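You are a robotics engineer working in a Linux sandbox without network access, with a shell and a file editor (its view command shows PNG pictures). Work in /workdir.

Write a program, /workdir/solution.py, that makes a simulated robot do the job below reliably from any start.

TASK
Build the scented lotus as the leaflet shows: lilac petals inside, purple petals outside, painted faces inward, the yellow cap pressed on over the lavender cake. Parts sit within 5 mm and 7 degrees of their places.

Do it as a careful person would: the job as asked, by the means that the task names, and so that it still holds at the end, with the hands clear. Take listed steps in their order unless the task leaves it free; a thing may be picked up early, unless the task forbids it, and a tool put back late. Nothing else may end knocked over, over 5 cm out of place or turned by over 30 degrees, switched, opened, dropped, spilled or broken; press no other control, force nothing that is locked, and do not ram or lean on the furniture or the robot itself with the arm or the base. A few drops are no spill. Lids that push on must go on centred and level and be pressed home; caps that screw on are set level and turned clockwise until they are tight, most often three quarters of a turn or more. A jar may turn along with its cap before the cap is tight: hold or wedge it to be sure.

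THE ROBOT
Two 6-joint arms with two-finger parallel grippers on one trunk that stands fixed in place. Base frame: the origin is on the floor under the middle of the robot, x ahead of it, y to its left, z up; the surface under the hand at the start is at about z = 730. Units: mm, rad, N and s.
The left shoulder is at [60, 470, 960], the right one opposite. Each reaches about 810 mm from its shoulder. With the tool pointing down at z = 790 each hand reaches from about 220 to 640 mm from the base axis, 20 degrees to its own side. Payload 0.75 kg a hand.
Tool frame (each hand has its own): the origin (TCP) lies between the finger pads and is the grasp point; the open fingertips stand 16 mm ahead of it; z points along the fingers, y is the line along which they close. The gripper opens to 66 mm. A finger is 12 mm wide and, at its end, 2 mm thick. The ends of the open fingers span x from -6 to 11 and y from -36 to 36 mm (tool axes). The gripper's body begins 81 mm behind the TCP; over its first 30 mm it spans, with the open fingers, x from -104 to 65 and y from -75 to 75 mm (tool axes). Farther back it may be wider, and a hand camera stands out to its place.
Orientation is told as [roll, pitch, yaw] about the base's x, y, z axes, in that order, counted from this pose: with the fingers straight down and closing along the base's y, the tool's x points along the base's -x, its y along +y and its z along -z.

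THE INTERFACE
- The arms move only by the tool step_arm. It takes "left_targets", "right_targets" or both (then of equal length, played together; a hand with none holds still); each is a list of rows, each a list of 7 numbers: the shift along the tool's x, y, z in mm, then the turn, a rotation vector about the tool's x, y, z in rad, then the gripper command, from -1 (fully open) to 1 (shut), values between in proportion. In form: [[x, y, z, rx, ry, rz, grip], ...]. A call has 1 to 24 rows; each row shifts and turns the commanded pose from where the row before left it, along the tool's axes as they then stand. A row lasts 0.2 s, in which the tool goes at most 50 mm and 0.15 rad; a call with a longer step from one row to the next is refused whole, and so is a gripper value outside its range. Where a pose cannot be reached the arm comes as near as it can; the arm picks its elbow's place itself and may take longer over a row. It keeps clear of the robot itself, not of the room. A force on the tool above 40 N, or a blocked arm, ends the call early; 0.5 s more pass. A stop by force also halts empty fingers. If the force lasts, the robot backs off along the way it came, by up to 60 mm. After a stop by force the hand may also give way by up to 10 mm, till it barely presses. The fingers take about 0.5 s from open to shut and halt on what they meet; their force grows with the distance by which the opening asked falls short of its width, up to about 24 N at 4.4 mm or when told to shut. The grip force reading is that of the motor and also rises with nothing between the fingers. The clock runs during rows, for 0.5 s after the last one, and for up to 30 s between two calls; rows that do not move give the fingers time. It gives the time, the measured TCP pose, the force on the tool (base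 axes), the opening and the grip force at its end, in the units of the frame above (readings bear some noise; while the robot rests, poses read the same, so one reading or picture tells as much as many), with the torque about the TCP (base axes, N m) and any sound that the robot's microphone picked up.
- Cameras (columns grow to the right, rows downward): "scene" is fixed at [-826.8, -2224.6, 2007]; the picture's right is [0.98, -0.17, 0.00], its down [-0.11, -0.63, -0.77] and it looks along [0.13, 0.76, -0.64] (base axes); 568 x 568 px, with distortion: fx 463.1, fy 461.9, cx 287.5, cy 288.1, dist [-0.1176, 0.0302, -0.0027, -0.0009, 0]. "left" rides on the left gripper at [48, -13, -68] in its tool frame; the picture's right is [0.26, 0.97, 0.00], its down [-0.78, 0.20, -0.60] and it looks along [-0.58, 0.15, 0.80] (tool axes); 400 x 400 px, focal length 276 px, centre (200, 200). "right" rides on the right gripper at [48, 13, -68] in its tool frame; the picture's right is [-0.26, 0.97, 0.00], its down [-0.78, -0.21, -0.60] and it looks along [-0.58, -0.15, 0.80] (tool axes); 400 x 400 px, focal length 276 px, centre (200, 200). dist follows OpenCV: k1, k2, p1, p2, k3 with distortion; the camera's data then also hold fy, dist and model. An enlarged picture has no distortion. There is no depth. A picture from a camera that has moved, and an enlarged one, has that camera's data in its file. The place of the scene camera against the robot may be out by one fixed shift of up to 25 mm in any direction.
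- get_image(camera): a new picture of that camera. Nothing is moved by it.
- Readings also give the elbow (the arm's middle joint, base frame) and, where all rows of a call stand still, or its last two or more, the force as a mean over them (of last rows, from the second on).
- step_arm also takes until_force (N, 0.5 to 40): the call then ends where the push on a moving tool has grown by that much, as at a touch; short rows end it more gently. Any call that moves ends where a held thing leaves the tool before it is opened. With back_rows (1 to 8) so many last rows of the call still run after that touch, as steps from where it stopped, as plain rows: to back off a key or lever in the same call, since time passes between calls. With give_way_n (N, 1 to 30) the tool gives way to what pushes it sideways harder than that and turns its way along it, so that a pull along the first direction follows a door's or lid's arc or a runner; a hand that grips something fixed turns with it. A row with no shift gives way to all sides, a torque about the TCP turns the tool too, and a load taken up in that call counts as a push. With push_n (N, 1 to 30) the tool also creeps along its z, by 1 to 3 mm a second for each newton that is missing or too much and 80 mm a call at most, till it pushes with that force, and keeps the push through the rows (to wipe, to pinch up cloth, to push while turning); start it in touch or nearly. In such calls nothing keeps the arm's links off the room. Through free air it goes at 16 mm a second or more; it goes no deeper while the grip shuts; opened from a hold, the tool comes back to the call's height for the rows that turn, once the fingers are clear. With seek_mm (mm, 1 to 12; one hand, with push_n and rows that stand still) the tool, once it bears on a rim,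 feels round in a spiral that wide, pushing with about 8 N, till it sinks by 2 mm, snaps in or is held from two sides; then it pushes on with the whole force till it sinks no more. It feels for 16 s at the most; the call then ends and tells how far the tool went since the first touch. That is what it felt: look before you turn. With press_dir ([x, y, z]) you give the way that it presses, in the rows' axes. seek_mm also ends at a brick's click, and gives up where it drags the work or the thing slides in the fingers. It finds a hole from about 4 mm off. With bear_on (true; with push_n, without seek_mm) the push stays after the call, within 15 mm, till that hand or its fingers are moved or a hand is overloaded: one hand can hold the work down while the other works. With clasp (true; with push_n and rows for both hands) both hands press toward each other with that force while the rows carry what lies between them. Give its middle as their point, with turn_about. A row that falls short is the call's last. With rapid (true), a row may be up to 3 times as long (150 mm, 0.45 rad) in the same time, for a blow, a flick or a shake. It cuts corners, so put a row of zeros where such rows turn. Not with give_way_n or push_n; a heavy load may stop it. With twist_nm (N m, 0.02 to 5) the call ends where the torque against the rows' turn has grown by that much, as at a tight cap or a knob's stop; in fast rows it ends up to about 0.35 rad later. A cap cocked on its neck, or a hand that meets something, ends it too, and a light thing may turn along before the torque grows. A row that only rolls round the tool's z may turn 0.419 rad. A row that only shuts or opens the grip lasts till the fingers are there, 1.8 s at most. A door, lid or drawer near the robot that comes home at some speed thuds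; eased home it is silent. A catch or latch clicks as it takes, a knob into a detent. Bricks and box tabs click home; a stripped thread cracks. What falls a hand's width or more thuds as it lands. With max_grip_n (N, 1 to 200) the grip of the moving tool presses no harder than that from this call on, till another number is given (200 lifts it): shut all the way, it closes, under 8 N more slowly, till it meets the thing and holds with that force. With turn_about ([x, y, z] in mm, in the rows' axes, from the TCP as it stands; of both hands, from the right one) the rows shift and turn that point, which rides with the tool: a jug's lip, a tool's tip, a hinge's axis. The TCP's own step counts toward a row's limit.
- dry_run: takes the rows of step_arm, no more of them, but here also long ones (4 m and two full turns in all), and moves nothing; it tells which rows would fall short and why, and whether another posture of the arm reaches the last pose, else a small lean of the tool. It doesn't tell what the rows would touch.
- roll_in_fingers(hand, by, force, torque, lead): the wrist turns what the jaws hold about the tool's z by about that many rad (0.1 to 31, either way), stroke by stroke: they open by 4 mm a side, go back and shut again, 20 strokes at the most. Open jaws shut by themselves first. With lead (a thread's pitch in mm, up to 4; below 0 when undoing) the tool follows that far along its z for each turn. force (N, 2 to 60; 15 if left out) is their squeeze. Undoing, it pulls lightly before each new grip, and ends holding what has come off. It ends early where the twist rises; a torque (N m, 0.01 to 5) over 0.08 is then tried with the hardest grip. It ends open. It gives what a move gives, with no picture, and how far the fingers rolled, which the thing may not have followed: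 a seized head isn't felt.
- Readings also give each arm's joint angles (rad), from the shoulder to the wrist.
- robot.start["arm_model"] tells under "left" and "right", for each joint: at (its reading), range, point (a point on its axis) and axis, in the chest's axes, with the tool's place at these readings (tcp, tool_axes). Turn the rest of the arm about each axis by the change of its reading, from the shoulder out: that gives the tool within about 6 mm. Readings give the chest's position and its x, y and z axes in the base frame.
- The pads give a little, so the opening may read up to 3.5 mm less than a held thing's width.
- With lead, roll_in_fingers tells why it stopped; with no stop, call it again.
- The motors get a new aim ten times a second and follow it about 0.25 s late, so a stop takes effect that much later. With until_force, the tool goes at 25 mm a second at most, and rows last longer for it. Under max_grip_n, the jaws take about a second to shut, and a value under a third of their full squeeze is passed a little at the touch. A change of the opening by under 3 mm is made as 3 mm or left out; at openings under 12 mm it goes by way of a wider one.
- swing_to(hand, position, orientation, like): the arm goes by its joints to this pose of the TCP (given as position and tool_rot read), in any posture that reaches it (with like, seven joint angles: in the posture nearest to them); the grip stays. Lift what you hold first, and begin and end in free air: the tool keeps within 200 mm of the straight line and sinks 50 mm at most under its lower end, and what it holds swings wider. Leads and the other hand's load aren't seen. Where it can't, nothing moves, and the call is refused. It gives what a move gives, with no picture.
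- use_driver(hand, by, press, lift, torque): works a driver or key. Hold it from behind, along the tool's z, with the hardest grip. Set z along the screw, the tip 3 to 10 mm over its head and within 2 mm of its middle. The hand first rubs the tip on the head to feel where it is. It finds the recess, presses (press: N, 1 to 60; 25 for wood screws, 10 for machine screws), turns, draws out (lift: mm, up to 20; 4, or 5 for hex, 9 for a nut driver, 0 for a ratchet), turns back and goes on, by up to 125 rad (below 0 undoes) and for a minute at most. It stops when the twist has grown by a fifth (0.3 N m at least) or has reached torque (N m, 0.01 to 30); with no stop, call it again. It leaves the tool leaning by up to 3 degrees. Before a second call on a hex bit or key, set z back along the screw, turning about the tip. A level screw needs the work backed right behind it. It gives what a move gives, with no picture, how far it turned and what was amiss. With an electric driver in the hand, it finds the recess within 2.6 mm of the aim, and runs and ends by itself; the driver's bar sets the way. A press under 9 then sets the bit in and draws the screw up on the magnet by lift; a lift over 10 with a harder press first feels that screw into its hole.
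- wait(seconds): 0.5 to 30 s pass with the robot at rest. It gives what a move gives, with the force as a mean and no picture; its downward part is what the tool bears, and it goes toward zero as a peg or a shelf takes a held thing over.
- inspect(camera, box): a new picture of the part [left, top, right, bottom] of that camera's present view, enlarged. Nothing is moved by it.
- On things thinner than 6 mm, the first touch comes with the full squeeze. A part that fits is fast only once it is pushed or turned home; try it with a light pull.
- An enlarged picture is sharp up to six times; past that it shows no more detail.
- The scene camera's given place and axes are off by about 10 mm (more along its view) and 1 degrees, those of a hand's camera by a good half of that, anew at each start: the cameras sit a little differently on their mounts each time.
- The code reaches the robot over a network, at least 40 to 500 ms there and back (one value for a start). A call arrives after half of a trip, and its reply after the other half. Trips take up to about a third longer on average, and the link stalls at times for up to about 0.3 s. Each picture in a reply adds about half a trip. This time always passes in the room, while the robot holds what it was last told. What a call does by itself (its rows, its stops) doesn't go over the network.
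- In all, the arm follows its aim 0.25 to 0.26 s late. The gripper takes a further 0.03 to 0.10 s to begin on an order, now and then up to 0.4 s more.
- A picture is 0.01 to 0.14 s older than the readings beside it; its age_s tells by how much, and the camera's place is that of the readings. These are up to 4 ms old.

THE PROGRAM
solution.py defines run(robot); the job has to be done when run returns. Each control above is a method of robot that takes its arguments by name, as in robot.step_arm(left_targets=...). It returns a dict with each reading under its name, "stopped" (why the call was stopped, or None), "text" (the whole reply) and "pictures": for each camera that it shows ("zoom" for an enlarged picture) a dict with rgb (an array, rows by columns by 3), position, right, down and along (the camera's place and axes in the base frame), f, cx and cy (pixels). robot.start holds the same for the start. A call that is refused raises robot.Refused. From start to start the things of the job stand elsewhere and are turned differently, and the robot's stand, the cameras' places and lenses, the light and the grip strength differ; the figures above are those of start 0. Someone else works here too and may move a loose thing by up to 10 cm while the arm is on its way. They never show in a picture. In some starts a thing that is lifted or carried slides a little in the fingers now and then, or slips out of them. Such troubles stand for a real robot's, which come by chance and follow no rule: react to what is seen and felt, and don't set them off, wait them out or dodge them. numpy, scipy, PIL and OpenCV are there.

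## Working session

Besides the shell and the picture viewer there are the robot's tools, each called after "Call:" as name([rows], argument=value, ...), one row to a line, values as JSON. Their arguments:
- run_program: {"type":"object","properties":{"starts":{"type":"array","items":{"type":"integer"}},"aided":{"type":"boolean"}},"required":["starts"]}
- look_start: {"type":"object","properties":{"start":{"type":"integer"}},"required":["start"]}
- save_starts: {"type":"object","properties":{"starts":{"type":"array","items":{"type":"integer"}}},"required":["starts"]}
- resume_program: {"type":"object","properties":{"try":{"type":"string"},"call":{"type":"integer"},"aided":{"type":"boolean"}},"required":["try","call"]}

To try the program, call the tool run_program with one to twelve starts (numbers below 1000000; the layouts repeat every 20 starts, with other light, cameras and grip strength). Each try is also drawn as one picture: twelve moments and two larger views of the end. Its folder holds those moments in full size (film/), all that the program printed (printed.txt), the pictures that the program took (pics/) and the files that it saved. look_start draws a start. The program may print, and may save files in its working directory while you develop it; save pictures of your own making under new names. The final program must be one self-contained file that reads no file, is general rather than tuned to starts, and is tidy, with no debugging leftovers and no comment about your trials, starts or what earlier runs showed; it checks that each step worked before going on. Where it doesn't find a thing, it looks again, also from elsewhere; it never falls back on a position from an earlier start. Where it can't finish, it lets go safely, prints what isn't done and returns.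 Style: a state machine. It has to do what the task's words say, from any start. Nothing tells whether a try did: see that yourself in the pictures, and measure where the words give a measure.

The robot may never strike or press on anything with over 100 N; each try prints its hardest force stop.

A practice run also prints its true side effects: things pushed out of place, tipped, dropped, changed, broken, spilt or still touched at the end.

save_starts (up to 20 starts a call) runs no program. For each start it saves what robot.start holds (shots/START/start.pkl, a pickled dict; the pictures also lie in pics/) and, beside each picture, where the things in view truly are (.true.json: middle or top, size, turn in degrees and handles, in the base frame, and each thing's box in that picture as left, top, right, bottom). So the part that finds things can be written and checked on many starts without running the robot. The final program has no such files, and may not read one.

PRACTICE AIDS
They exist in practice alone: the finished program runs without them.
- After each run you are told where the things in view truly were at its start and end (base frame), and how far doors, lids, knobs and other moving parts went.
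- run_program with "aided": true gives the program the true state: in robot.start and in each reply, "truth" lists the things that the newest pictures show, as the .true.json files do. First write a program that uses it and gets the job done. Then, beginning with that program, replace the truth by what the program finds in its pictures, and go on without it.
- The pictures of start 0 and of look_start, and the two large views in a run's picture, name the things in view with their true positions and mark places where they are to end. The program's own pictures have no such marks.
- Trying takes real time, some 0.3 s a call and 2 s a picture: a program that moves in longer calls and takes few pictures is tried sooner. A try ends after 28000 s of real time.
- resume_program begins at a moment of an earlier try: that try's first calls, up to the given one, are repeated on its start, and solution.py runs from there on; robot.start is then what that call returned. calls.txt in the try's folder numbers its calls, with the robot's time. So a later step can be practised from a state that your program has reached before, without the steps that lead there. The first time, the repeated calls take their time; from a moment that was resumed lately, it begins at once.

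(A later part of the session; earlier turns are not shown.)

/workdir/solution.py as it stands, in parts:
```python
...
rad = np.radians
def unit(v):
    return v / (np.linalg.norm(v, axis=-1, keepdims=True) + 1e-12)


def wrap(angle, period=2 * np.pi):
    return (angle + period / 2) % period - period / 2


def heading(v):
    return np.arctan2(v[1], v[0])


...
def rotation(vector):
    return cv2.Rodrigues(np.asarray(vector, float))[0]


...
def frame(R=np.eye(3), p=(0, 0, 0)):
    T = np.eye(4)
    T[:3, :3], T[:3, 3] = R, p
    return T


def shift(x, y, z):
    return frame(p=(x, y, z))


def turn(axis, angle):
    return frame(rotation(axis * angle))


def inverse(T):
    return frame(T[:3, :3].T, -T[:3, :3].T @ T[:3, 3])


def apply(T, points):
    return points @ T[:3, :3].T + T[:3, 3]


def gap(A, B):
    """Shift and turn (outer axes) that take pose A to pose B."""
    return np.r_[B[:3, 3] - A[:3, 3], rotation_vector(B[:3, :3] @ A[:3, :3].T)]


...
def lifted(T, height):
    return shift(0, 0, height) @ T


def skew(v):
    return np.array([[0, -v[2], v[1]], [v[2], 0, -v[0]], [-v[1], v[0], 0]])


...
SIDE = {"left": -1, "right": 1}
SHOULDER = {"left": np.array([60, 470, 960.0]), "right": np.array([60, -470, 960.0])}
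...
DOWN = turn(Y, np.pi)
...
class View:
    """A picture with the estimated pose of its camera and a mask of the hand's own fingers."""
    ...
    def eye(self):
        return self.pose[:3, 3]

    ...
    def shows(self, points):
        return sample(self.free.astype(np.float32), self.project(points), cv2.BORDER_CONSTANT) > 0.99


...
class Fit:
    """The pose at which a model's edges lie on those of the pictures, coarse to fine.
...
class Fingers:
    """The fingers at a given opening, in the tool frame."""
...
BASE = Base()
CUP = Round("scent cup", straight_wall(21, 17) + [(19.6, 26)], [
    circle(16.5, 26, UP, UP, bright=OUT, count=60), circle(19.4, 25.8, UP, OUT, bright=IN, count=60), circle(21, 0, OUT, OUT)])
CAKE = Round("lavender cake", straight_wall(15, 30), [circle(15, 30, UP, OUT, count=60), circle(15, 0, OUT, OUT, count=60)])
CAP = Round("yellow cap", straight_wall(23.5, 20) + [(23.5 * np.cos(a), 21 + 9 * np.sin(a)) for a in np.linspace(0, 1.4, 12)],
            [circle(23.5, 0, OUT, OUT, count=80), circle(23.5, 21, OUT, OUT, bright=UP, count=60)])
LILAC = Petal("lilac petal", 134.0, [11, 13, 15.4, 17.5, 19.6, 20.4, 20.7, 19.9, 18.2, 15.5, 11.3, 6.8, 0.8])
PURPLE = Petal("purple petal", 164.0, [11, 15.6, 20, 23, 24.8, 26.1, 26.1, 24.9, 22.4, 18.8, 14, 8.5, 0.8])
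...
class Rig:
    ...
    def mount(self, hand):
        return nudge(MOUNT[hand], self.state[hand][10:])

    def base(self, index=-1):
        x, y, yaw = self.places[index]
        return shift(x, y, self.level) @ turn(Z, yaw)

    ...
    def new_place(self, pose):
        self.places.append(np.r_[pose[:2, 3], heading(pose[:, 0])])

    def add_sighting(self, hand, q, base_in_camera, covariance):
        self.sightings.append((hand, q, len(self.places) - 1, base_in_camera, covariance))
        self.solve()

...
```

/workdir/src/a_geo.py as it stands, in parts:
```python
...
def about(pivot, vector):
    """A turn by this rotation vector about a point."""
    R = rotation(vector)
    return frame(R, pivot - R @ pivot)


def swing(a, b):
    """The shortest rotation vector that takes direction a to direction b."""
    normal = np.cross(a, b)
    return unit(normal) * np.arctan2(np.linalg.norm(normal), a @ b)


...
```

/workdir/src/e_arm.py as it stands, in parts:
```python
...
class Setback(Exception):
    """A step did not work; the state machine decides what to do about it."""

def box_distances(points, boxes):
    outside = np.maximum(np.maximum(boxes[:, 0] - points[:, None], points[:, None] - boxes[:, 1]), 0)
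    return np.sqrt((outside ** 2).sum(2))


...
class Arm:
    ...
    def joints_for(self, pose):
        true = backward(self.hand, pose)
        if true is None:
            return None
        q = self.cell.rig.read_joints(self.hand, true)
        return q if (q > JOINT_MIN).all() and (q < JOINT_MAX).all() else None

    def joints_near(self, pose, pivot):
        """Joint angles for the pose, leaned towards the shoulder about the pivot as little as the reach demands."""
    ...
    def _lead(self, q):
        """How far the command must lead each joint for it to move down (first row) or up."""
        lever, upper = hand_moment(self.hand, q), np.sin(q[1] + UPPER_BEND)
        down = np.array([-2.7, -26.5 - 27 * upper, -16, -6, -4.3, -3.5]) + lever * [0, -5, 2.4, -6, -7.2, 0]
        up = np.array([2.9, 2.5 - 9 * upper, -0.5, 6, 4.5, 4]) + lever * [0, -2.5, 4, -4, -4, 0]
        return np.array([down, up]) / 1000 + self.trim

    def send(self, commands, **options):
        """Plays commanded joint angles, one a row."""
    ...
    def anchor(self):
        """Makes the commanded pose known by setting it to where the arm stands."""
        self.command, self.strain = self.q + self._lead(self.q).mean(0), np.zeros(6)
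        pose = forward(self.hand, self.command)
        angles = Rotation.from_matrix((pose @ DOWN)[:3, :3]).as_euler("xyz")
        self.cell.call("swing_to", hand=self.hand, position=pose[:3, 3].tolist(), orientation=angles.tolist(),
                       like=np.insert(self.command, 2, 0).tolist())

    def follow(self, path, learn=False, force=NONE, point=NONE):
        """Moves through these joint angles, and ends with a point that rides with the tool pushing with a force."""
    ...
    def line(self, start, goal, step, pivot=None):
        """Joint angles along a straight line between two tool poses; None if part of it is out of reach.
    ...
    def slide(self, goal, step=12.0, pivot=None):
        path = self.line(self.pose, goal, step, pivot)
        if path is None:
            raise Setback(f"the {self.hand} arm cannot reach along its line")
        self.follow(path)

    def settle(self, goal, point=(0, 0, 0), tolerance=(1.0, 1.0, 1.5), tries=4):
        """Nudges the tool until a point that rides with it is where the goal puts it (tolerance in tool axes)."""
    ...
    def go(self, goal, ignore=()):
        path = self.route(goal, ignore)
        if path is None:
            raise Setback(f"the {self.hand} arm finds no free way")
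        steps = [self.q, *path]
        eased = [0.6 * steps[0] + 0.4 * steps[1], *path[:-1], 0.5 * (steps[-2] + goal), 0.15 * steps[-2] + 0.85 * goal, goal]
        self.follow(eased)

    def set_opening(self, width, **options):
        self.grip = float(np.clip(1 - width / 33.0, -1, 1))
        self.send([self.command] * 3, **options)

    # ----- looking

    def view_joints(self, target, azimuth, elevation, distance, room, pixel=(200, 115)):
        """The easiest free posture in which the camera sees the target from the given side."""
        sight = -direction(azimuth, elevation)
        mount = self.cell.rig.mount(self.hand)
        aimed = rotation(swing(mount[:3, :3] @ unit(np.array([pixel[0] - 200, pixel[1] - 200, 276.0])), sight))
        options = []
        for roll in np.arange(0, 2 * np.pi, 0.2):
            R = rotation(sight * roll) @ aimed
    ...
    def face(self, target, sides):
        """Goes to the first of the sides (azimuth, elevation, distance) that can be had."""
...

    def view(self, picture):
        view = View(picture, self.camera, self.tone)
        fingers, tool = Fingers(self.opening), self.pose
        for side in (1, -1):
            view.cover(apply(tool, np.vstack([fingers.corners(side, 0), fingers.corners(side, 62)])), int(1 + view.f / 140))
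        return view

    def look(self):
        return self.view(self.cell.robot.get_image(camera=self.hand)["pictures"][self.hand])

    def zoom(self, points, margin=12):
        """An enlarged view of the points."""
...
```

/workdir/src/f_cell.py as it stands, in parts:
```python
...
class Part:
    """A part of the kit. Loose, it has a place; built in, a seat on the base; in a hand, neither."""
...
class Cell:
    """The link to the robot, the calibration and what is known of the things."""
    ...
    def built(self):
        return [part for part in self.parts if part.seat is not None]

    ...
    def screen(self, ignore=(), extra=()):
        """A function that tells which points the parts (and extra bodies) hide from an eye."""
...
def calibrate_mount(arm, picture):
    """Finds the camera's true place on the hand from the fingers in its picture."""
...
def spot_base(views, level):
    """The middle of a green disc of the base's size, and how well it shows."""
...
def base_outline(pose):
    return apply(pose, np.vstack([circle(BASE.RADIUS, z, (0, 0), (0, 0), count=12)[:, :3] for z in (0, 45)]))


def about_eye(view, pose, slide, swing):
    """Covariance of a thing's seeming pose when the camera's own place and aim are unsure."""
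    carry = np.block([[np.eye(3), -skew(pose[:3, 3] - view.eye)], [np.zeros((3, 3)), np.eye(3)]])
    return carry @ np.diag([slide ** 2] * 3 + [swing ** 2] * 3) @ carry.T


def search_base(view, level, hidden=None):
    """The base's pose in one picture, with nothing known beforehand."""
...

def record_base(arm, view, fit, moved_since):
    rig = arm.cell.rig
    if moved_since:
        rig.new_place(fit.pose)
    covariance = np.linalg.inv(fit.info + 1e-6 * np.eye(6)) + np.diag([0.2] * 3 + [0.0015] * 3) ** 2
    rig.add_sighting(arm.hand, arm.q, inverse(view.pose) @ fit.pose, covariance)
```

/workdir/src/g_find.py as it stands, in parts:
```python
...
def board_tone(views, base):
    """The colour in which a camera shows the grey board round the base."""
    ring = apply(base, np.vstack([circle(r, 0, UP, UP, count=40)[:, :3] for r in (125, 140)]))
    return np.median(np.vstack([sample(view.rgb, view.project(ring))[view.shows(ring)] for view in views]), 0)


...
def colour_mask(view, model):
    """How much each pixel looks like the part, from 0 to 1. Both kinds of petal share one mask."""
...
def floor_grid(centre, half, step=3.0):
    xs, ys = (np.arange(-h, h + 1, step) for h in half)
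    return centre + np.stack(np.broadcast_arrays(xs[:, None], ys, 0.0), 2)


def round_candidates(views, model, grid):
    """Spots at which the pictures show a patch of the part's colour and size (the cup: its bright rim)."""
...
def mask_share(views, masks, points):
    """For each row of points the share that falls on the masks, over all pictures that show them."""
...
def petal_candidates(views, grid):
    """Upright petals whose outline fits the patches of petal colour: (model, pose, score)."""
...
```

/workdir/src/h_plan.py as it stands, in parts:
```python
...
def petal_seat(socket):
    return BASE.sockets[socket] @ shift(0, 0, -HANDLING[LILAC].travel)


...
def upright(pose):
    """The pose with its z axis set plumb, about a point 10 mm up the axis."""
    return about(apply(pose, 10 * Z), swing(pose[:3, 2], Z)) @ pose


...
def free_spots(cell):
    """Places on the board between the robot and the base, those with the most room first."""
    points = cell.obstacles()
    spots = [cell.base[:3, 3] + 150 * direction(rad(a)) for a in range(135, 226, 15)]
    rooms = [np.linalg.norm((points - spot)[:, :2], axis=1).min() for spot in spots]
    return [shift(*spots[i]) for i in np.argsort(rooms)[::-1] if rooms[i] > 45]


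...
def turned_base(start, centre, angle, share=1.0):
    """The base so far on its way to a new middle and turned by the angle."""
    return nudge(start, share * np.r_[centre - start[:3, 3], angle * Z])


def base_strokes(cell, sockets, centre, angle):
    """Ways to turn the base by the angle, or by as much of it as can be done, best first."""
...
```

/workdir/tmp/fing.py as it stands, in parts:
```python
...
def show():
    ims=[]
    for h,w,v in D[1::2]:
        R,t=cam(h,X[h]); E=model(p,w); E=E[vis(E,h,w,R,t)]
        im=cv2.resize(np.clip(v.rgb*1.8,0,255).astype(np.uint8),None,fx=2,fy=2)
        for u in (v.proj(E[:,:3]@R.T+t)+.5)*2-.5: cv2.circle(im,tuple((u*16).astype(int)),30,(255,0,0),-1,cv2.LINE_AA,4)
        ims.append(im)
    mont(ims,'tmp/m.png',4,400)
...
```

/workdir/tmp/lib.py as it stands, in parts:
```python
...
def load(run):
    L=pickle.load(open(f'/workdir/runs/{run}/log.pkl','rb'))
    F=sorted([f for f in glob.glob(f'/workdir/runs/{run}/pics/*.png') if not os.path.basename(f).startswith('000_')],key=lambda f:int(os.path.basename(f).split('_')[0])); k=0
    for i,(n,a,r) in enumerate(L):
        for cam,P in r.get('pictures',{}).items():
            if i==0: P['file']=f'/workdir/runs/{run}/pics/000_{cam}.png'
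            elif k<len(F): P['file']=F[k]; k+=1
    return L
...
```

```bash
cd /workdir && cat > src/i_sense.py <<'E'


# ------------------------------------------------------------------ seeing

def spread_about(pivot, pose, axes, sizes):
    """Covariance of a pose that may shift along, and turn about, the given axes through a pivot."""
    carry = np.block([[axes, -skew(pose[:3, 3] - pivot) @ axes], [np.zeros((3, 3)), axes]])
    return carry @ np.diag(np.square(sizes)) @ carry.T


def level_pose(pose, level):
    return shift(pose[0, 3], pose[1, 3], level) @ turn(Z, heading(pose[:, 0]))


def base_spread(view, pose, loose):
    return about_eye(view, pose, 2.5, 0.008) + np.diag([loose ** 2, loose ** 2, 0, 0, 0, (loose / 80) ** 2])


def same_way(pose, before):
    """Of the five poses in which the base looks the same, the one turned least from the one before."""
    return pose @ turn(Z, rad(72) * round(wrap(heading(before[:, 0]) - heading(pose[:, 0])) / rad(72)))


def sight_base(arm, views, held=()):
    """The base's pose as this camera sees it; the cell's record of it is brought up to date."""
    cell, hidden = arm.cell, arm.cell.screen(extra=held)
    fit = Fit(views[:1], BASE, cell.base, base_spread(views[0], cell.base, 5), [5, 4, 3, 2, 1.5, 1], hidden, 1.5)
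    fit = Fit(views, BASE, fit.pose, base_spread(views[0], fit.pose, 2), [1, 0.7, 0.5, 0.35], hidden, 1.5)
    log("base", arm.hand, fit.match, fit.count, gap(cell.base, fit.pose) * [1, 1, 1, 57, 57, 57])
    if fit.match < 0.5:
        raise Lost("the base is not where it was")
    cell.base = level_pose(fit.pose, cell.rig.level)
    return fit.pose


def sight_held(arm, views, model, held):
    """The pose of the held part in the tool frame, or None if it does not show."""
    tool, flat = arm.pose, isinstance(model, Petal)
    sizes = [3, 0.3, 3, 0.04, 0.05, 0.02] if flat else [2, 0.4, 2.5, 0.02, 0.05, 0.02]
    best = None
    for slip, twist in ((0, 0), (6, 0), (0, 0.15), (0, -0.15), (14, 0), (6, 0.3), (6, -0.3)):
        guess = tool @ shift(0, 0, slip) @ about(PAD, twist * Y) @ held
        spread = spread_about(apply(tool, PAD), guess, tool[:3, :3], sizes)
        fit = Fit(views[:1], model, guess, spread, [3, 2, 1.5, 1, 0.7], contrast=4)
        fit = Fit(views, model, fit.pose, spread, [1, 0.7, 0.5, 0.3, 0.3], contrast=4)
        log("held", slip, twist, fit.match, fit.count, gap(held, inverse(tool) @ fit.pose) * [1, 1, 1, 57, 57, 57])
        best = fit if best is None or fit.match > best.match else best
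        if best.match > 0.55:
            break
    return inverse(tool) @ best.pose if best.match > 0.4 else None


def sight_loose(cell, views, part, pose, loose):
    """The fit of a part that stands on the board, on the table or in its holder."""
    flat = isinstance(part.model, Petal)
    spread = [loose, loose, 2, 0.04, 0.04, 0.03 * loose] if flat else [loose, loose, 0.7 * loose, 0.015, 0.015, 0.01]
    return Fit(views, part.model, pose, spread, [loose * 0.6, loose * 0.5, 2.5, 2, 1.5, 1, 0.7], cell.screen([part]), 3)


def showing(views, model, pose):
    return [view for view in views if view.shows(apply(pose, model.points)).mean() > 0.6]


def find_round(cell, views, model, grid):
    """The pose of the best match for a round part, or None."""
    for spot, score in round_candidates(views, model, grid):
        fit = Fit(showing(views, model, shift(*spot)), model, shift(*spot), [8, 8, 6, 0.015, 0.015, 0.01], [5, 4, 3, 2, 1.5, 1], contrast=3)
        log("round", model.name, score, fit.match, fit.pose[:3, 3])
        if score > 0.3 and fit.match > 0.42 and np.linalg.norm((fit.pose - cell.base)[:2, 3]) > BASE.RADIUS:
            return upright(fit.pose)
    return None


def find_petals(cell, views, grid):
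    """Models and poses of the petals that stand in holders, the surest first."""
    found = []
    for model, pose, score in petal_candidates(views, grid):
        seen = showing(views, model, pose)
        fit = Fit(seen, model, pose, [8, 8, 2, 0.06, 0.06, 0.3], [5, 4, 3, 2, 1.5, 1], contrast=3)
        if fit.match > 0.48 and np.linalg.norm((fit.pose - cell.base)[:2, 3]) > BASE.RADIUS + 20:
            painted = sum(mask_share([view], [colour_mask(view, model)], apply(fit.pose, model.points)[None])[0] *
                          unit(fit.pose[:3, 3] - view.eye) for view in seen)
            found.append((score + 2 * fit.match, model, fit.pose @ turn(Z, np.pi * (painted @ fit.pose[:3, 0] < 0))))
    found.sort(key=lambda f: -f[0])
    chosen = []
    for _, model, pose in found:
        if all(np.linalg.norm((pose - other)[:2, 3]) > 30 for _, other in chosen):
            chosen.append((model, pose))
    return chosen
E
cat > src/j_job.py <<'E'


# ----------------------------------------------------------- state machine

ORDER = [CUP, CAKE, CAP] + [LILAC] * 5 + [PURPLE] * 5
HOLDER = np.array([[x, y, 16] for x in (-8, 8) for y in (-16, 0, 16)])
KEEP_OUT = np.array([[205, y, z] for y in range(-260, 261, 20) for z in range(0, 261, 20)])


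class Job:
    """Each state is a method that does one thing, checks it and returns the next state."""

    def __init__(self, robot):
        self.cell = Cell(robot)
        self.home = None
        self.turned = 0.0
        self.part = self.seat = self.grasp = self.held = self.seen = self.spot = None
        self.setbacks = 0

    def run(self):
        state = self.calibrate
        while state:
            log("STATE", state.__name__)
            try:
                state = state()
            except Setback as setback:
                print("Setback:", setback)
                return

    @property
    def arm(self):
        return self.grasp.arm

    @property
    def handling(self):
        return HANDLING[self.part.model]

    def rest(self, arm):
        q = arm.joints_for(shift(270, -SIDE[arm.hand] * 330, 1090) @ DOWN)
        if np.abs(q - arm.q).max() > 0.05:
            arm.go(q)

    # ----- getting to know the scene

    def calibrate(self):
        cell, start = self.cell, self.cell.reading
        for arm in cell.arms.values():
            arm.anchor()
            calibrate_mount(arm, start["pictures"][arm.hand])
        centre, _ = spot_base([arm.view(start["pictures"][hand]) for hand, arm in cell.arms.items()], cell.rig.level)
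        self.shots = []
        for arm in cell.arms.values():
            towards = heading(SHOULDER[arm.hand] - centre)
            for aside, elevation, distance in ((0, 68, 300), (45, 55, 340), (-40, 60, 320)):
                sides = [(towards + rad(aside * f), rad(elevation - e), distance + 4 * e) for f in (1, 0.7, 0.4) for e in (0, 8, 14)]
                if arm.face(centre + 25 * Z, sides):
                    self.shoot(arm)
                    calibrate_on_base(arm, arm.view(self.shots[-1][3]))
                    centre = cell.rig.base()[:3, 3]
            self.rest(arm)
        cell.base = self.home = cell.rig.base()
        for arm in cell.arms.values():
            arm.tone = board_tone([view for view, shot in zip(self.views(), self.shots) if shot[0] is arm], cell.base)
        cell.fixtures.append(cell.base[:3, 3] + KEEP_OUT)
        return self.survey

    def shoot(self, arm):
        self.shots.append((arm, arm.q, arm.opening, self.cell.robot.get_image(camera=arm.hand)["pictures"][arm.hand]))

    def views(self):
        return [arm.view(picture, q, opening) for arm, q, opening, picture in self.shots]

    def survey(self):
        cell, centre = self.cell, self.cell.base[:3, 3]
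        for arm in cell.arms.values():
            side = -SIDE[arm.hand]
            for x, y, azimuth, elevation, distance in ((-70, 270, 185, 70, 420), (-40, 300, 145, 55, 420), (10, 280, 225, 52, 400)):
                sides = [(side * rad(azimuth), rad(elevation - e), distance - d) for e in (0, 6, 12) for d in (0, 40, 80)]
                if arm.face(centre + [x, side * y, 35], sides):
                    self.shoot(arm)
            self.rest(arm)
        views, grid = self.views(), floor_grid(centre, (320, 620))
        cell.parts = [Part(model, find_round(cell, views, model, grid)) for model in SEATS]
        petals = find_petals(cell, views, grid)
        for model in (LILAC, PURPLE):
            for _, pose in [petal for petal in petals if petal[0] is model][:5]:
                cell.parts.append(Part(model, pose))
                cell.fixtures.append(apply(upright(pose), HOLDER))
        log("parts", *[(p.model.name[:3], p.place[:3, 3].round(), round(heading(p.place[:, 0]) * 57)) for p in cell.parts])
        cell.unseen = 0.0
        return self.choose

    # ----- what comes next

    def socket_plan(self, model):
        """The socket that takes the next petal of this kind, and the turn of the base that brings it to hand."""
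        cell = self.cell
        done = sum(part.model is model for part in cell.built())
        middle = np.mean([part.place[:3, 3] for part in cell.parts if part.model is model and part.seat is None], 0)
        shoulder = min(SHOULDER.values(), key=lambda s: np.linalg.norm(s - middle))
        handy = max(range(model is PURPLE, 10, 2), key=lambda k: (self.home @ BASE.sockets[k])[:2, 0] @ unit((shoulder - self.home[:3, 3])[:2]) /
                    BASE.sockets[k][2, 2])
        steps = done if model is LILAC else 4 - done
        return (handy + 2 * steps) % 10, -rad(72) * steps

    def empty_outer_sockets(self):
        seats = [part.seat for part in self.cell.built()]
        return [k for k in range(1, 10, 2) if not any(np.allclose(seat, petal_seat(k)) for seat in seats)]

    def choose(self):
        cell = self.cell
        done = len(cell.built())
        if done == len(ORDER):
            return self.finish
        model = ORDER[done]
        loose = [part for part in cell.parts if part.model is model and part.seat is None]
        self.part = min(loose, key=lambda part: np.linalg.norm(part.place[:2, 3]))
        if model in SEATS:
            self.seat = SEATS[model]
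            return self.plan
        socket, turn_wanted = self.socket_plan(model)
        self.seat = petal_seat(socket)
        self.turn_left = turn_wanted - self.base_turn()
        return self.turn_base if abs(self.turn_left) > rad(12) else self.plan

    def base_turn(self):
        """How far the base stands turned from its first pose, whole turns included."""
        self.turned += wrap(heading(self.cell.base[:, 0]) - heading(self.home[:, 0]) - self.turned)
        return self.turned

    def plan(self):
        cell, part = self.cell, self.part
        planner = round_grasps if part.model in SEATS else petal_grasps
        self.spot, grasps = None, planner(cell, part, cell.base @ self.seat)
        if not grasps and part.model in SEATS:
            for self.spot in free_spots(cell):
                grasps = planner(cell, part, self.spot)
                if grasps:
                    break
        if not grasps:
            raise Setback(f"no arm can get at the {part.model.name}")
        self.grasp = grasps[0]
        log("grasp", self.arm.hand, self.grasp.grip[:3, 2], self.grasp.take * 57.3, self.grasp.put * 57.3, self.grasp.cost)
        self.rest(self.arm.other)
        return self.approach

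    # ----- turning the base

    def turn_base(self):
        cell = self.cell
        strokes = base_strokes(cell, self.empty_outer_sockets(), self.home[:3, 3], self.turn_left)
        if not strokes:
            raise Setback("no arm can turn the base")
        stroke, arm = strokes[0], strokes[0].arm
        log("stroke", arm.hand, stroke.socket, stroke.grip[:3, 2], stroke.grip[:3, 0], stroke.angle * 57.3, stroke.cost)
        self.rest(arm.other)
        arm.set_opening(SOCKET_OPENING)
        arm.go(arm.joints_for(cell.base @ stroke.grip @ shift(0, 0, -40)))
        seen = sight_base(arm, [arm.look()])
        arm.slide(seen @ stroke.grip, 8)
        arm.settle(seen @ stroke.grip, PAD, (1.5, 1.5, 1.5))
        arm.set_opening(0, max_grip_n=200)
        log("socket grip", arm.opening)
        if abs(arm.opening - 2 * BASE.HALF_SOCKET[1]) > 5:
            raise Setback("the socket is not between the fingers")
        grip = inverse(seen) @ arm.pose
        centre = np.r_[self.home[:2, 3], seen[2, 3]]
        shares = np.linspace(0, 1, int(abs(stroke.angle) / rad(3)) + 2)[1:]
        path = [arm.joints_for(turned_base(seen, centre, stroke.angle, share) @ grip) for share in shares]
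        arm.follow([q for q in path if q is not None])
        cell.base = level_pose(arm.pose @ inverse(grip), cell.rig.level)
        arm.set_opening(SOCKET_OPENING)
        arm.slide(arm.pose @ shift(0, 0, -40))
        sight_base(arm, [arm.look()])
        return self.choose

    # ----- taking a part

    def take_pose(self):
        return upright(self.part.place) @ turn(Z, self.grasp.take) @ self.grasp.grip

    def approach(self):
        arm, part = self.arm, self.part
        arm.set_opening(self.handling.opening)
        above = self.take_pose() @ shift(0, 0, -45 if part.model in SEATS else -95)
        arm.go(arm.joints_near(above, apply(above, PAD)))
        fit = sight_loose(self.cell, [arm.look()], part, part.place, 5)
        log("loose", fit.match, fit.count, gap(part.place, fit.pose) * [1, 1, 1, 57, 57, 57])
        if fit.match < 0.45:
            raise Lost(f"the {part.model.name} is not where it was")
        part.place = fit.pose
        return self.take

    def take(self):
        arm, part, handling = self.arm, self.part, self.handling
        foot = apply(inverse(self.grasp.grip), 10 * Z)
        goal = self.take_pose()
        goal = self.cell.rig.tool(arm.hand, arm.joints_near(goal, apply(goal, foot)))
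        arm.slide(goal, 10, PAD)
        arm.settle(goal, PAD, (1.5, 1.5, 1.0) if part.model in SEATS else (2, 2, 2))
        arm.shut(handling.squeeze)
        log("grip", arm.opening, self.cell.reading[arm.hand + "_grasp_force"])
        if not self.holding():
            raise Setback(f"the {part.model.name} is not between the fingers")
        self.held = inverse(self.grasp.grip) if part.model not in SEATS else inverse(arm.pose) @ part.place @ turn(Z, self.grasp.take)
        self.held[1, 3] = 0
        arm.load, part.place = apply(self.held, part.model.points), None
        arm.slide(lifted(arm.pose, 32), 5, foot)
        return self.set_down if self.spot is not None else self.carry

    def holding(self):
        width = self.handling.width
        return max(width - 5, 1.2) < self.arm.opening < width + 4

    # ----- putting it in

    def tool_over(self, seat, height):
        """The tool pose at which the held part stands so high over a seat."""
        target = seat @ shift(0, 0, height)
        if self.part.model in SEATS:
            planned = target @ turn(Z, self.grasp.put) @ self.grasp.grip @ self.held
            target = frame(rotation(swing(planned[:3, 2], target[:3, 2])) @ planned[:3, :3], target[:3, 3])
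        return target @ inverse(self.held)

    def offset(self):
        """The held part's pose against its seat."""
        return inverse(self.seen @ self.seat) @ self.arm.pose @ self.held

    def carry(self):
        self.seen = self.cell.base
        self.arm.go(self.arm.joints_for(self.tool_over(self.seen @ self.seat, self.handling.travel + 16)))
        return self.align

    def measure(self):
        arm, model = self.arm, self.part.model
        if not self.holding():
            raise Lost(f"the {model.name} has slipped out")
        foot = apply(arm.pose @ self.held, np.array([[x, y, z] for x in (-20, 20) for y in (-20, 20) for z in (-12, 28)]))
        views = [arm.look(), arm.zoom(foot)]
        held = sight_held(arm, views, model, self.held)
        if held is None:
            raise Lost(f"the {model.name} does not show in the hand")
        self.held, arm.load = held, apply(held, model.points)
        self.seen = sight_base(arm, views, [(model, arm.pose @ held)])

    def align(self):
        arm, handling = self.arm, self.handling
        for _ in range(5):
            self.measure()
            off = self.offset()
            log("offset", off[:3, 3], off[:2, 2] * 57, heading(off[:, 0]) * 57)
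            goal = self.tool_over(self.seen @ self.seat, handling.travel + 4)
            near = np.linalg.norm(gap(arm.pose, goal)[:3]) < 4
            if not near:
                arm.slide(goal, 5)
            arm.settle(goal, self.held[:3, 3], (0.7, 0.7, 1.5))
            if near:
                return self.insert
        raise Setback(f"the {self.part.model.name} does not come over its place")

    def insert(self):
        arm, handling, seat = self.arm, self.handling, self.seen @ self.seat
        height, force = self.offset()[2, 3], 0.0
        while force <= handling.push:
            goal = self.tool_over(seat, max(height - 6, 0 if handling.push == 0 else -4))
            arm.follow(arm.line(arm.pose, goal, 3), force=-force * seat[:3, 2], point=self.held[:3, 3])
            off = self.offset()
            log("push", force, off[:3, 3], seat[:3, :3].T @ self.cell.reading[arm.hand + "_wrist_force"], arm.opening, [v for k, v in self.cell.reading.items() if "sound" in k])
            if height - off[2, 3] < 1.2:
                force += 4
            height = off[2, 3]
            if force > 4 and height > handling.travel - 3:
                arm.slide(self.tool_over(seat, handling.travel + 5), 4)
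                return self.align
        arm.relax()
        log("relaxed", self.offset()[:3, 3])
        return self.release

    def release(self):
        arm, part, seat = self.arm, self.part, self.seen @ self.seat
        log("PULL", self)
        arm.set_opening(self.handling.width + 10)
        arm.load, part.seat = None, self.seat
        arm.slide(shift(*seat[:3, 2] * (40 if part.model in SEATS else 90)) @ arm.pose, 10, PAD)
        return self.check

    def check(self):
        arm, part, cell = self.arm, self.part, self.cell
        arm.set_opening(66)
        views = [arm.look(), arm.zoom(apply(cell.base @ part.seat, np.array([[x, y, z] for x in (-35, 35) for y in (-35, 35) for z in (0, 50)])))]
        seen = sight_base(arm, views)
        fit = Fit(views, part.model, seen @ part.seat, [1, 1, 5, 0.05, 0.05, 0.03], [3, 2, 1.5, 1, 0.7, 0.5], cell.screen([part], [(BASE, seen)]), 3)
        log("placed", fit.match, fit.count, gap(np.eye(4), inverse(seen @ part.seat) @ fit.pose) * [1, 1, 1, 57, 57, 57])
        return self.choose

    def set_down(self):
        arm, part = self.arm, self.part
        arm.go(arm.joints_for(self.tool_over(self.spot, 25)))
        arm.slide(self.tool_over(self.spot, -1), 4)
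        arm.relax()
        arm.set_opening(self.handling.opening)
        arm.load, part.place = None, self.spot
        arm.slide(lifted(arm.pose, 45))
        return self.plan

    def finish(self):
        for arm in self.cell.arms.values():
            self.rest(arm)


def run(robot):
    Job(robot).run()
E
python3 - <<'E'
s=open('/workdir/src/f_cell.py').read()
i=s.index('def record_base')
s=s[:i]+'''def calibrate_on_base(arm, view):
    """Finds the base in the view, measures it on an enlarged picture and hands that to the calibration."""
    rig, fit = arm.cell.rig, None
    if any(sighting[0] == arm.hand for sighting in rig.sightings):
        fit = Fit([view], BASE, rig.base(), about_eye(view, rig.base(), 10, 0.04), [6, 5, 4, 3, 2, 1.5, 1])
    if fit is None or fit.match < 0.55:
        fit = search_base(view, rig.level)
    if fit is None or fit.match < 0.5:
        return False
    pose = same_way(fit.pose, rig.base()) if rig.places else fit.pose
    close = arm.zoom(base_outline(pose))
    fit = Fit([close], BASE, pose, about_eye(close, pose, 10, 0.04), [1.5, 1, 0.7, 0.5, 0.35])
    log("calib", arm.hand, fit.match, fit.pose[:3, 3])
    if fit.match < 0.5:
        return False
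    if not rig.places:
        rig.new_place(fit.pose)
    covariance = np.linalg.inv(fit.info + 1e-6 * np.eye(6)) + np.diag([0.2] * 3 + [0.0015] * 3) ** 2
    rig.add_sighting(arm.hand, arm.q, inverse(close.pose) @ fit.pose, covariance)
    return True
'''
open('/workdir/src/f_cell.py','w').write(s)
s=open('/workdir/src/e_arm.py').read()
s=s.replace('''def box_distances''','''class Lost(Setback):
    """A thing is not where it was thought to be."""


def box_distances''')
s=s.replace('''    # ----- looking
''','''    def shut(self, force):
        self.grip = 1.0
        self.send([self.command] * (4 if force > 100 else 9), max_grip_n=force)

    def relax(self):
        """Takes the push off the joints, leaving the tool where it is."""
        start, self.strain = self.command, np.zeros(6)
        self.send(list(np.linspace(start, self.q + self._lead(self.q).mean(0), 4)[1:]))

    # ----- looking
''')
i=s.index('    def view(self, picture)'); j=s.index('        for side in (1, -1):\n            view.cover')
s=s[:i]+'''    def view(self, picture, q=None, opening=None):
        tool = self.cell.rig.tool(self.hand, self.q if q is None else q)
        view = View(picture, tool @ self.cell.rig.mount(self.hand), self.tone)
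        fingers = Fingers(self.opening if opening is None else opening)
'''+s[j:]
open('/workdir/src/e_arm.py','w').write(s)
E
cat > src/x_dbg.py <<'E'
import pickle as _pk, time as _tm
class Recorder:
    def __init__(s,r): s.r=r; s.start=r.start; s.Refused=r.Refused; s.log=[('start',{},s.strip(r.start))]
    def strip(s,x):
        x=dict(x)
        if 'pictures' in x: x['pictures']={k:{a:b for a,b in v.items() if a!='rgb'} for k,v in x['pictures'].items()}
        return x
    def __getattr__(s,n):
        def f(**k):
            try: x=getattr(s.r,n)(**k)
            except s.Refused as e: s.log.append((n,k,{'refused':str(e)})); raise
            s.log.append((n,k,s.strip(x))); return x
        return f
np.set_printoptions(precision=1,suppress=True,linewidth=200)
LINES=[]; SNAP={}; G={}
def _f(x):
    if isinstance(x,(float,np.floating)): return f'{x:.2f}'
    if isinstance(x,tuple): return '('+' '.join(map(_f,x))+')'
    return str(x)
def log(*a):
    rec,job=G['rec'],G['job']; n=len(rec.log)-1
    if a[0]=='PULL':
        if PULL: pull(job)
        return
    if a[0]=='STATE':
        keep={k:v for k,v in job.__dict__.items() if k!='shots'}; r=job.cell.robot; rd=job.cell.reading; job.cell.robot=None; job.cell.reading=rec.strip(rd)
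        SNAP[n,a[1]]=_pk.dumps(_plain(keep)); job.cell.robot=r; job.cell.reading=rd
        a=('==',a[1],job.part.model.name if job.part else '',f"t={job.cell.reading['time']:.0f}")
    LINES.append(f'{n} '+' '.join(map(_f,a)))
_MODELS={m.name:m for m in (CUP,CAKE,CAP,LILAC,PURPLE)}
def _plain(x,memo=None):
    memo={} if memo is None else memo
    if isinstance(x,(Petal,Round)): return ('@model',x.name)
    if isinstance(x,dict): return {k:_plain(v,memo) for k,v in x.items()}
    if isinstance(x,(list,tuple)): return type(x)(_plain(v,memo) for v in x)
    if type(x).__name__ in ('Cell','Arm','Rig','Part','Grasp','Stroke'):
        if id(x) in memo: return ('@ref',memo[id(x)])
        k=memo[id(x)]=len(memo); return ('@obj',type(x).__name__,k,_plain(x.__dict__,memo))
    return x
def _alive(x,memo):
    if isinstance(x,tuple) and x and isinstance(x[0],str):
        if x[0]=='@model': return _MODELS[x[1]]
        if x[0]=='@ref': return memo[x[1]]
        if x[0]=='@obj':
            o=memo[x[2]]=object.__new__(globals()[x[1]]); o.__dict__.update(_alive(x[3],memo)); return o
    if isinstance(x,dict): return {k:_alive(v,memo) for k,v in x.items()}
    if isinstance(x,(list,tuple)): return type(x)(_alive(v,memo) for v in x)
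    return x
PULL=False; RESUME=None
def pull(job):
    a=job.arm; seat=job.seen@job.seat; h=job.offset()[2,3]
    if job.handling.push==0: return
    a.follow(a.line(a.pose,job.tool_over(seat,h+5),2)); log('pulled',job.offset()[:3,3],seat[:3,:3].T@job.cell.reading[a.hand+'_wrist_force']); job.measure(); log('pulled, seen',job.offset()[:3,3])
    a.follow(a.line(a.pose,job.tool_over(seat,h-2),2),force=-8*seat[:3,2],point=job.held[:3,3]); a.relax()
def run(robot):
    rec=Recorder(robot); job=Job(rec); G.update(rec=rec,job=job)
    try:
        if RESUME:
            import base64,zlib
            job.__dict__.update(_alive(_pk.loads(zlib.decompress(base64.b64decode(RESUME[1]))),{})); job.cell.robot=rec; job.shots=[]
            job.calibrate=getattr(job,RESUME[0])
        job.run()
    except Exception:
        import traceback; traceback.print_exc(); LINES.append(traceback.format_exc())
    finally:
        _pk.dump(rec.log,open('log.pkl','wb')); _pk.dump(SNAP,open('snap.pkl','wb')); open('trace.txt','w').write('\n'.join(LINES)+'\n')
        print('last:',LINES[-1][-200:],'built',len(job.cell.built()))
E
cat > build.sh <<'E'
#!/bin/bash
# usage: build.sh [python lines appended]
cd /workdir; cat src/[a-x]_*.py > solution.py; for l in "$@"; do echo "$l" >> solution.py; done; python3 -c "import ast;ast.parse(open('solution.py').read())"; wc -l solution.py
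E
chmod +x build.sh; ./build.sh "PULL=True"; head -5 runs/009_start1/calls.txt; python3 - <<'E'
import pickle
L=pickle.load(open('/workdir/runs/008_start0/log.pkl','rb'))
print([k for k in L[60][2]], L[60][0]); print({k for n,a,r in L for k in r})
E
```

```text
1730 solution.py
1 1.0 s swing_to
2 2.0 s swing_to
3 5.3 s step_arm
4 5.5 s get_image
5 6.1 s inspect
['stopped', 'text', 'time', 'left_position', 'left_tool_rot', 'left_wrist_force', 'left_torque', 'left_grip_width', 'left_grasp_force', 'left_joint angles', 'left_elbow', 'right_position', 'right_tool_rot', 'right_wrist_force', 'right_torque', 'right_grip_width', 'right_grasp_force', 'right_joint angles', 'right_elbow', "right joints allow a turn about the tool's z of", 'chest position', 'chest axes', 'truth', 'pictures'] step_arm
{'1.79 times; it has an f, cx and cy of its own', 'left_torque', 'right_wrist_force', 'left_joint angles', '1.84 times; it has an f, cx and cy of its own', 'right_elbow', 'arm_model', 'right_joint angles', '2.01 times; it has an f, cx and cy of its own', 'left_wrist_force', '1.83 times; it has an f, cx and cy of its own', '1.70 times; it has an f, cx and cy of its own', 'chest position', 'left_grasp_force', '2.13 times; it has an f, cx and cy of its own', '1.76 times; it has an f, cx and cy of its own', '4.30 times; it has an f, cx and cy of its own', 'right_torque', 'truth', "left joints allow a turn about the tool's z of", '1.99 times; it has an f, cx and cy of its own', "right joints allow a turn about the tool's z of", '3.31 times; it has an f, cx and cy of its own', '1.80 times; it has an f, cx and cy of its own', '3.48 times; it has an f, cx and cy of its own', '3.77 times; it has an f, cx and cy of its own', '4.76 times; it has an f, cx and cy of its own', 'pictures', '4.12 times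; it has an f, cx and cy of its own', '2.06 times; it has an f, cx and cy of its own', 'left_grip_width', 'text', 'taken', 'right_position', 'left_mean force', 'chest axes', 'left_tool_rot', 'left_elbow', '4.40 times; it has an f, cx and cy of its own', 'right_mean force', 'right_grasp_force', 'left_position', 'time', 'stopped', '2.16 times; it has an f, cx and cy of its own', '1.31 times; it has an f, cx and cy of its own', 'right_tool_rot', '1.25 times; it has an f, cx and cy of its own', '3.85 times; it has an f, cx and cy of its own', 'right_grip_width'}
```

Call:
run_program(starts=[1])

```text
start 1: the program ran to its end; ended at 298 s after 155 calls; force stops 0; side effects: lotus heart is still touched; picture: runs/011_start1/film.png
truly, at the start (base frame, mm): scent cup middle [314.0, 340.0, 752.0], turned -128.0 degrees; lavender cake middle [349.0, 220.0, 754.0], turned -21.0 degrees; lilac petal middle [308.0, 255.0, 810.0], turned -90.0 degrees; lilac petal middle [368.0, 292.0, 810.0], turned -90.0 degrees; lilac petal middle [428.0, 329.0, 810.0], turned -90.0 degrees; lilac petal middle [488.0, 366.0, 810.0], turned -90.0 degrees; lilac petal middle [548.0, 403.0, 810.0], turned -90.0 degrees; purple petal middle [301.0, -195.0, 825.0], turned -90.0 degrees; purple petal middle [361.0, -232.0, 825.0], turned -90.0 degrees; purple petal middle [421.0, -269.0, 825.0], turned -90.0 degrees; purple petal middle [481.0, -306.0, 825.0], turned -90.0 degrees; purple petal middle [541.0, -343.0, 825.0], turned -90.0 degrees; flower heart cap middle [465.0, -132.0, 754.0], turned -61.0 degrees; grey craft board middle [430.0, 30.0, 744.0], turned -90.0 degrees; lotus base middle [465.0, 30.0, 764.0], turned -90.0 degrees
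truly, at the end (base frame, mm): scent cup middle [465.0, 31.0, 782.0], turned -40.0 degrees; lavender cake middle [465.0, 31.0, 790.0], turned -146.0 degrees; lilac petal middle [309.0, 255.0, 810.0], turned -90.0 degrees; lilac petal middle [369.0, 292.0, 810.0], turned -90.0 degrees; lilac petal middle [429.0, 329.0, 810.0], turned -90.0 degrees; lilac petal middle [489.0, 366.0, 810.0], turned -90.0 degrees; lilac petal middle [549.0, 403.0, 810.0], turned -90.0 degrees; purple petal middle [297.0, -195.0, 825.0], turned -90.0 degrees; purple petal middle [357.0, -232.0, 825.0], turned -90.0 degrees; purple petal middle [417.0, -269.0, 825.0], turned -90.0 degrees; purple petal middle [477.0, -306.0, 825.0], turned -90.0 degrees; purple petal middle [537.0, -343.0, 825.0], turned -90.0 degrees; flower heart cap middle [466.0, 32.0, 804.0], turned -79.0 degrees; lotus base middle [465.0, 30.0, 764.0], turned -90.0 degrees; grey craft board middle [430.0, 30.0, 744.0], turned -90.0 degrees; scented lotus leaflet middle [742.0, 122.0, 863.0], turned -89.0 degrees
Traceback (most recent call last):
  File "solution.py", line 1724, in run
    job.run()
    ~~~~~~~^^
  File "solution.py", line 1375, in run
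    state = state()
  File "solution.py", line 1631, in release
    log("PULL", self)
    ~~~^^^^^^^^^^^^^^
  File "solution.py", line 1685, in log
    if PULL: pull(job)
             ~~~~^^^^^
  File "solution.py", line 1716, in pull
    a.follow(a.line(a.pose,job.tool_over(seat,h-2),2),force=-8*seat[:3,2],point=job.held[:3,3]); a.relax()
    ~~~~~~~~^^^^^^^^^^^^^^^^^^^^^^^^^^^^^^^^^^^^^^^^^^^^^^^^^^^^^^^^^^^^^^^^^^^^^^^^^^^^^^^^^^^
  File "solution.py", line 722, in follow
    path = [self.q, *path]
           ^^^^^^^^^^^^^^^
TypeError: Value after * must be an iterable, not NoneType
last: ^^^^^^^^^^^^^^^^^^^^^^^^^^^^^^^^^^^^^^^^^^^^
  File "solution.py", line 722, in follow
    path = [self.q, *path]
           ^^^^^^^^^^^^^^^
TypeError: Value after * must be an iterable, not NoneType
 built 2
```

```bash
cd /workdir && cat runs/011_start1/trace.txt | head -120; wc -l src/*
```

```text
0 == calibrate  t=0
5 calib left 0.72 [459.7  25.9 744.6]
10 calib left 0.73 [463.1  31.7 737. ]
14 calib left 0.73 [469.1  37.8 741.9]
19 calib right 0.73 [462.3  17.1 735. ]
22 calib right 0.73 [464.1  33.8 740.9]
25 calib right 0.71 [462.8  36.6 741.2]
26 == survey  t=60
40 round scent cup 0.77 0.75 [311.6 342.3 740.2]
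40 round lavender cake 0.87 0.74 [346.7 223.2 740. ]
40 round yellow cap 0.86 0.70 [ 464.7 -127.   739.3]
40 parts (sce [312. 342. 740.] 0) (lav [347. 223. 740.] 0) (yel [ 465. -127.  739.] 0) (lil [425. 332. 745.] 3) (lil [543. 407. 746.] -1) (lil [304. 260. 745.] 0) (lil [363. 295. 744.] -1) (lil [483. 370. 744.] -1) (pur [ 367. -226.  745.] -3) (pur [ 548. -338.  746.] -1) (pur [ 426. -262.  746.] -3) (pur [ 485. -301.  747.] 1) (pur [ 302. -188.  746.] -14)
40 == choose  t=90
40 == plan scent cup t=90
40 grasp left [-0.3  0.  -0.9] 100.01 110.01 1.93
40 == approach scent cup t=90
44 loose 0.86 150 [-0.9 -1.1 -2.2 -0.1 -0.  -0. ]
44 == take scent cup t=102
49 grip 40.10 12.60
50 == carry scent cup t=116
53 == align scent cup t=130
55 held 0 0 0.75 256 [ 1.1 -0.1  0.1  0.6  3.   0.2]
55 base left 0.78 789 [ 0.2 -1.2 -1.3  0.2  0.2 -0.1]
55 offset [ 0.9 -2.1 30.2] [-1.3  3.3] 109.35
62 held 0 0 0.79 292 [ 0.2 -0.2 -0.   0.5  0.3  0.1]
62 base left 0.79 705 [ 0.7  0.4 -1.6  0.1  0.3  0.1]
62 offset [ 0.6  2.8 11.3] [-0.6 -0.4] 109.36
66 == insert scent cup t=146
67 push 0.00 [ 1.4 -0.8 12.2] [-1.8 -1.3  2.4] 40.10 []
68 push 0.00 [-1.7 -0.7  8. ] [-1.  -1.2  3. ] 40.10 []
69 push 0.00 [ 0.2 -0.3  3.6] [ 0.4 -0.4  3.4] 40.10 []
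70 push 0.00 [-0.  -0.3 -0.9] [6.5 7.5 4.3] 40.10 []
71 push 0.00 [ 0.  -0.2 -2.1] [0.9 0.6 5.8] 40.10 []
72 push 4.00 [-0.8  0.3 -3.3] [-2.2 -4.2  8.8] 40.10 []
73 push 4.00 [-1.6 -0.1 -2.5] [1.6 2.3 6. ] 40.10 []
74 push 8.00 [ 0.2 -0.3 -3.7] [ 4.7  8.7 10.2] 40.10 []
75 push 8.00 [-1.   0.2 -2.7] [ -6.9 -11.2   3.1] 40.10 []
76 push 12.00 [-0.9  0.6 -3. ] [ 1.4 -1.3 12.9] 40.10 []
77 push 16.00 [ 0.   0.2 -3.5] [ 3.2  5.4 16.4] 40.10 []
78 relaxed [-0.3  0.2 -3. ]
78 == release scent cup t=164
79 pulled [-0.5  0.2  1.3] [-0.  -0.2 -4.4]
81 held 0 0 0.79 282 [ 0.7 -0.3 -0.6  0.8  1.8  0.2]
81 base left 0.79 595 [ 0.5 -0.1 -1.2  0.1  0.1 -0.1]
81 pulled, seen [-0.1  0.2  1.7]
85 == check scent cup t=174
88 base left 0.79 1454 [-0.9 -0.  -1.5  0.2  0.3  0. ]
88 placed 0.84 286 [ 0.4 -0.6 -2.8 -1.1 -2.3  0. ]
88 == choose scent cup t=175
88 == plan lavender cake t=175
88 grasp left [ 0.5  0.  -0.9] 110.01 280.02 1.27
88 == approach lavender cake t=175
93 loose 0.80 128 [ 0.9  0.9 -1.4  0.8  0.4 -0. ]
93 == take lavender cake t=193
97 grip 29.60 5.40
98 == carry lavender cake t=205
100 == align lavender cake t=212
102 held 0 0 0.58 191 [-1.2  0.2  1.5 -0.1 -2.6  0.1]
102 base left 0.80 612 [-0.   0.3 -1.   0.1  0.  -0. ]
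102 offset [ 1.  -1.8 39.7] [-0.4  2.6] -79.65
105 held 0 0 0.63 190 [ 0.1  0.8 -0.  -0.8  0.   0.4]
105 base left 0.80 657 [-0.7 -1.  -1.5  0.1  0.1 -0.1]
105 offset [ 1.1  0.8 27.5] [-0.7 -0.3] -79.50
107 == insert lavender cake t=219
108 push 0.00 [ 0.1 -0.4 21. ] [-2.  -1.6  3.6] 29.60 []
109 push 0.00 [-0.7 -0.6 18. ] [1.  1.4 5.7] 29.60 []
110 push 0.00 [-2.  -2.5 15.8] [6.1 8.6 2.3] 29.60 []
111 push 0.00 [ 2.2 -1.5 10.4] [3.7 4.7 1.8] 29.60 []
112 push 0.00 [ 1.3 -2.8  6.6] [3.6 3.8 1.6] 29.60 []
113 push 0.00 [ 2.7 -1.3 -0.9] [4.9 3.6 2.2] 29.60 []
114 push 0.00 [ 1.3 -1.   0.9] [-0.8 -4.3 -4.9] 29.60 []
115 relaxed [ 1.3 -1.   0.9]
115 == release lavender cake t=232
117 == check lavender cake t=236
120 base left 0.77 981 [-0.1  0.1 -1.6  0.1  0.2  0. ]
120 placed 0.76 146 [ 0.3 -0.   2.1 -4.3 -1.8  0. ]
120 == choose lavender cake t=237
120 == plan yellow cap t=237
120 grasp right [ 0.3  0.  -0.9] 90.01 0.00 2.68
121 == approach yellow cap t=244
124 loose 0.78 118 [ 2.  -0.9 -1.5  0.6 -0.1  0. ]
124 == take yellow cap t=251
129 grip 46.20 12.50
130 == carry yellow cap t=264
131 == align yellow cap t=267
133 held 0 0 0.61 167 [-2.6 -1.   0.9  1.6 -4.3 -0.5]
133 base right 0.77 670 [ 1.2  0.6 -2.2 -0.1  0.3 -0. ]
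133 offset [ 1.5 -1.8 26.7] [-4.4  2.1] 0.27
137 held 0 0 0.64 163 [ 1.3  0.5 -0.6 -0.7  1.3  0.1]
137 base right 0.78 578 [ 0.7  0.4 -0.9 -0.   0.1  0.1]
137 offset [-2.1  1.2 12.5] [ 1.4 -0.8] -0.07
141 == insert yellow cap t=278
142 push 0.00 [-0.   2.   6.4] [ 1.8 -0.5  1.8] 46.20 []
143 push 0.00 [-0.2  0.2 -0.6] [-13.    6.1   2.4] 46.20 []
144 push 0.00 [ 0.6  1.2 -1.1] [-10.9   3.4   6.3] 46.20 []
145 push 4.00 [ 1.3  0.3 -2.9] [-2.5  1.8 10.8] 46.20 []
146 push 4.00 [ 1.7  0.5 -3.1] [-5.1  3.5  4.4] 46.20 []
147 push 8.00 [ 1.7 -0.2 -3.6] [-11.2   5.5  10.4] 46.20 []
148 push 12.00 [ 0.3  0.1 -4.4] [ 6.2 -2.3  4.3] 46.20 []
149 push 16.00 [-0.3  0.4 -6.2] [ 7.9 -4.8 14.2] 46.20 []
150 push 16.00 [ -1.9   0.2 -13.2] [-7.1  3.6 12. ] 46.90 []
151 push 16.00 [ -2.9   1.  -13.3] [20.2 -9.6  1.9] 46.20 []
152 relaxed [ -3.4   0.9 -12.6]
152 == release yellow cap t=295
153 pulled [ 0.5  0.5 -8.5] [-3.2  0.6 -3.5]
155 held 0 0 0.50 162 [-3.   0.1  1.6  0.7 -8.6 -0.2]
155 held 6 0 0.50 196 [-4.9 -0.4  9.6 -0.3 -5.8  0.1]
155 held 0 0.15 0.32 174 [ 2.4 -0.  -0.1  0.2 11.4 -0.1]
155 held 0 -0.15 0.52 158 [-2.4  0.3 -1.4  1.1 -9.7 -0.3]
155 held 14 0 0.50 220 [-5.8 -1.4 14.3  1.  -4.1  0.3]
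155 held 6 0.30 0.32 186 [ 2.9 -0.2  2.4  0.2 15.5 -0. ]
155 held 6 -0.30 0.46 186 [ -5.9  -1.   10.1   2.3 -21.3  -0.2]
155 base right 0.77 486 [-0.9  0.1 -2.6 -0.1  0.1  0. ]
155 pulled, seen [ 2.6 -0.1 -4.8]
Traceback (most recent call last):
  File "solution.py", line 1724, in run
    job.run()
    ~~~~~~~^^
  File "solution.py", line 1375, in run
    state = state()
```

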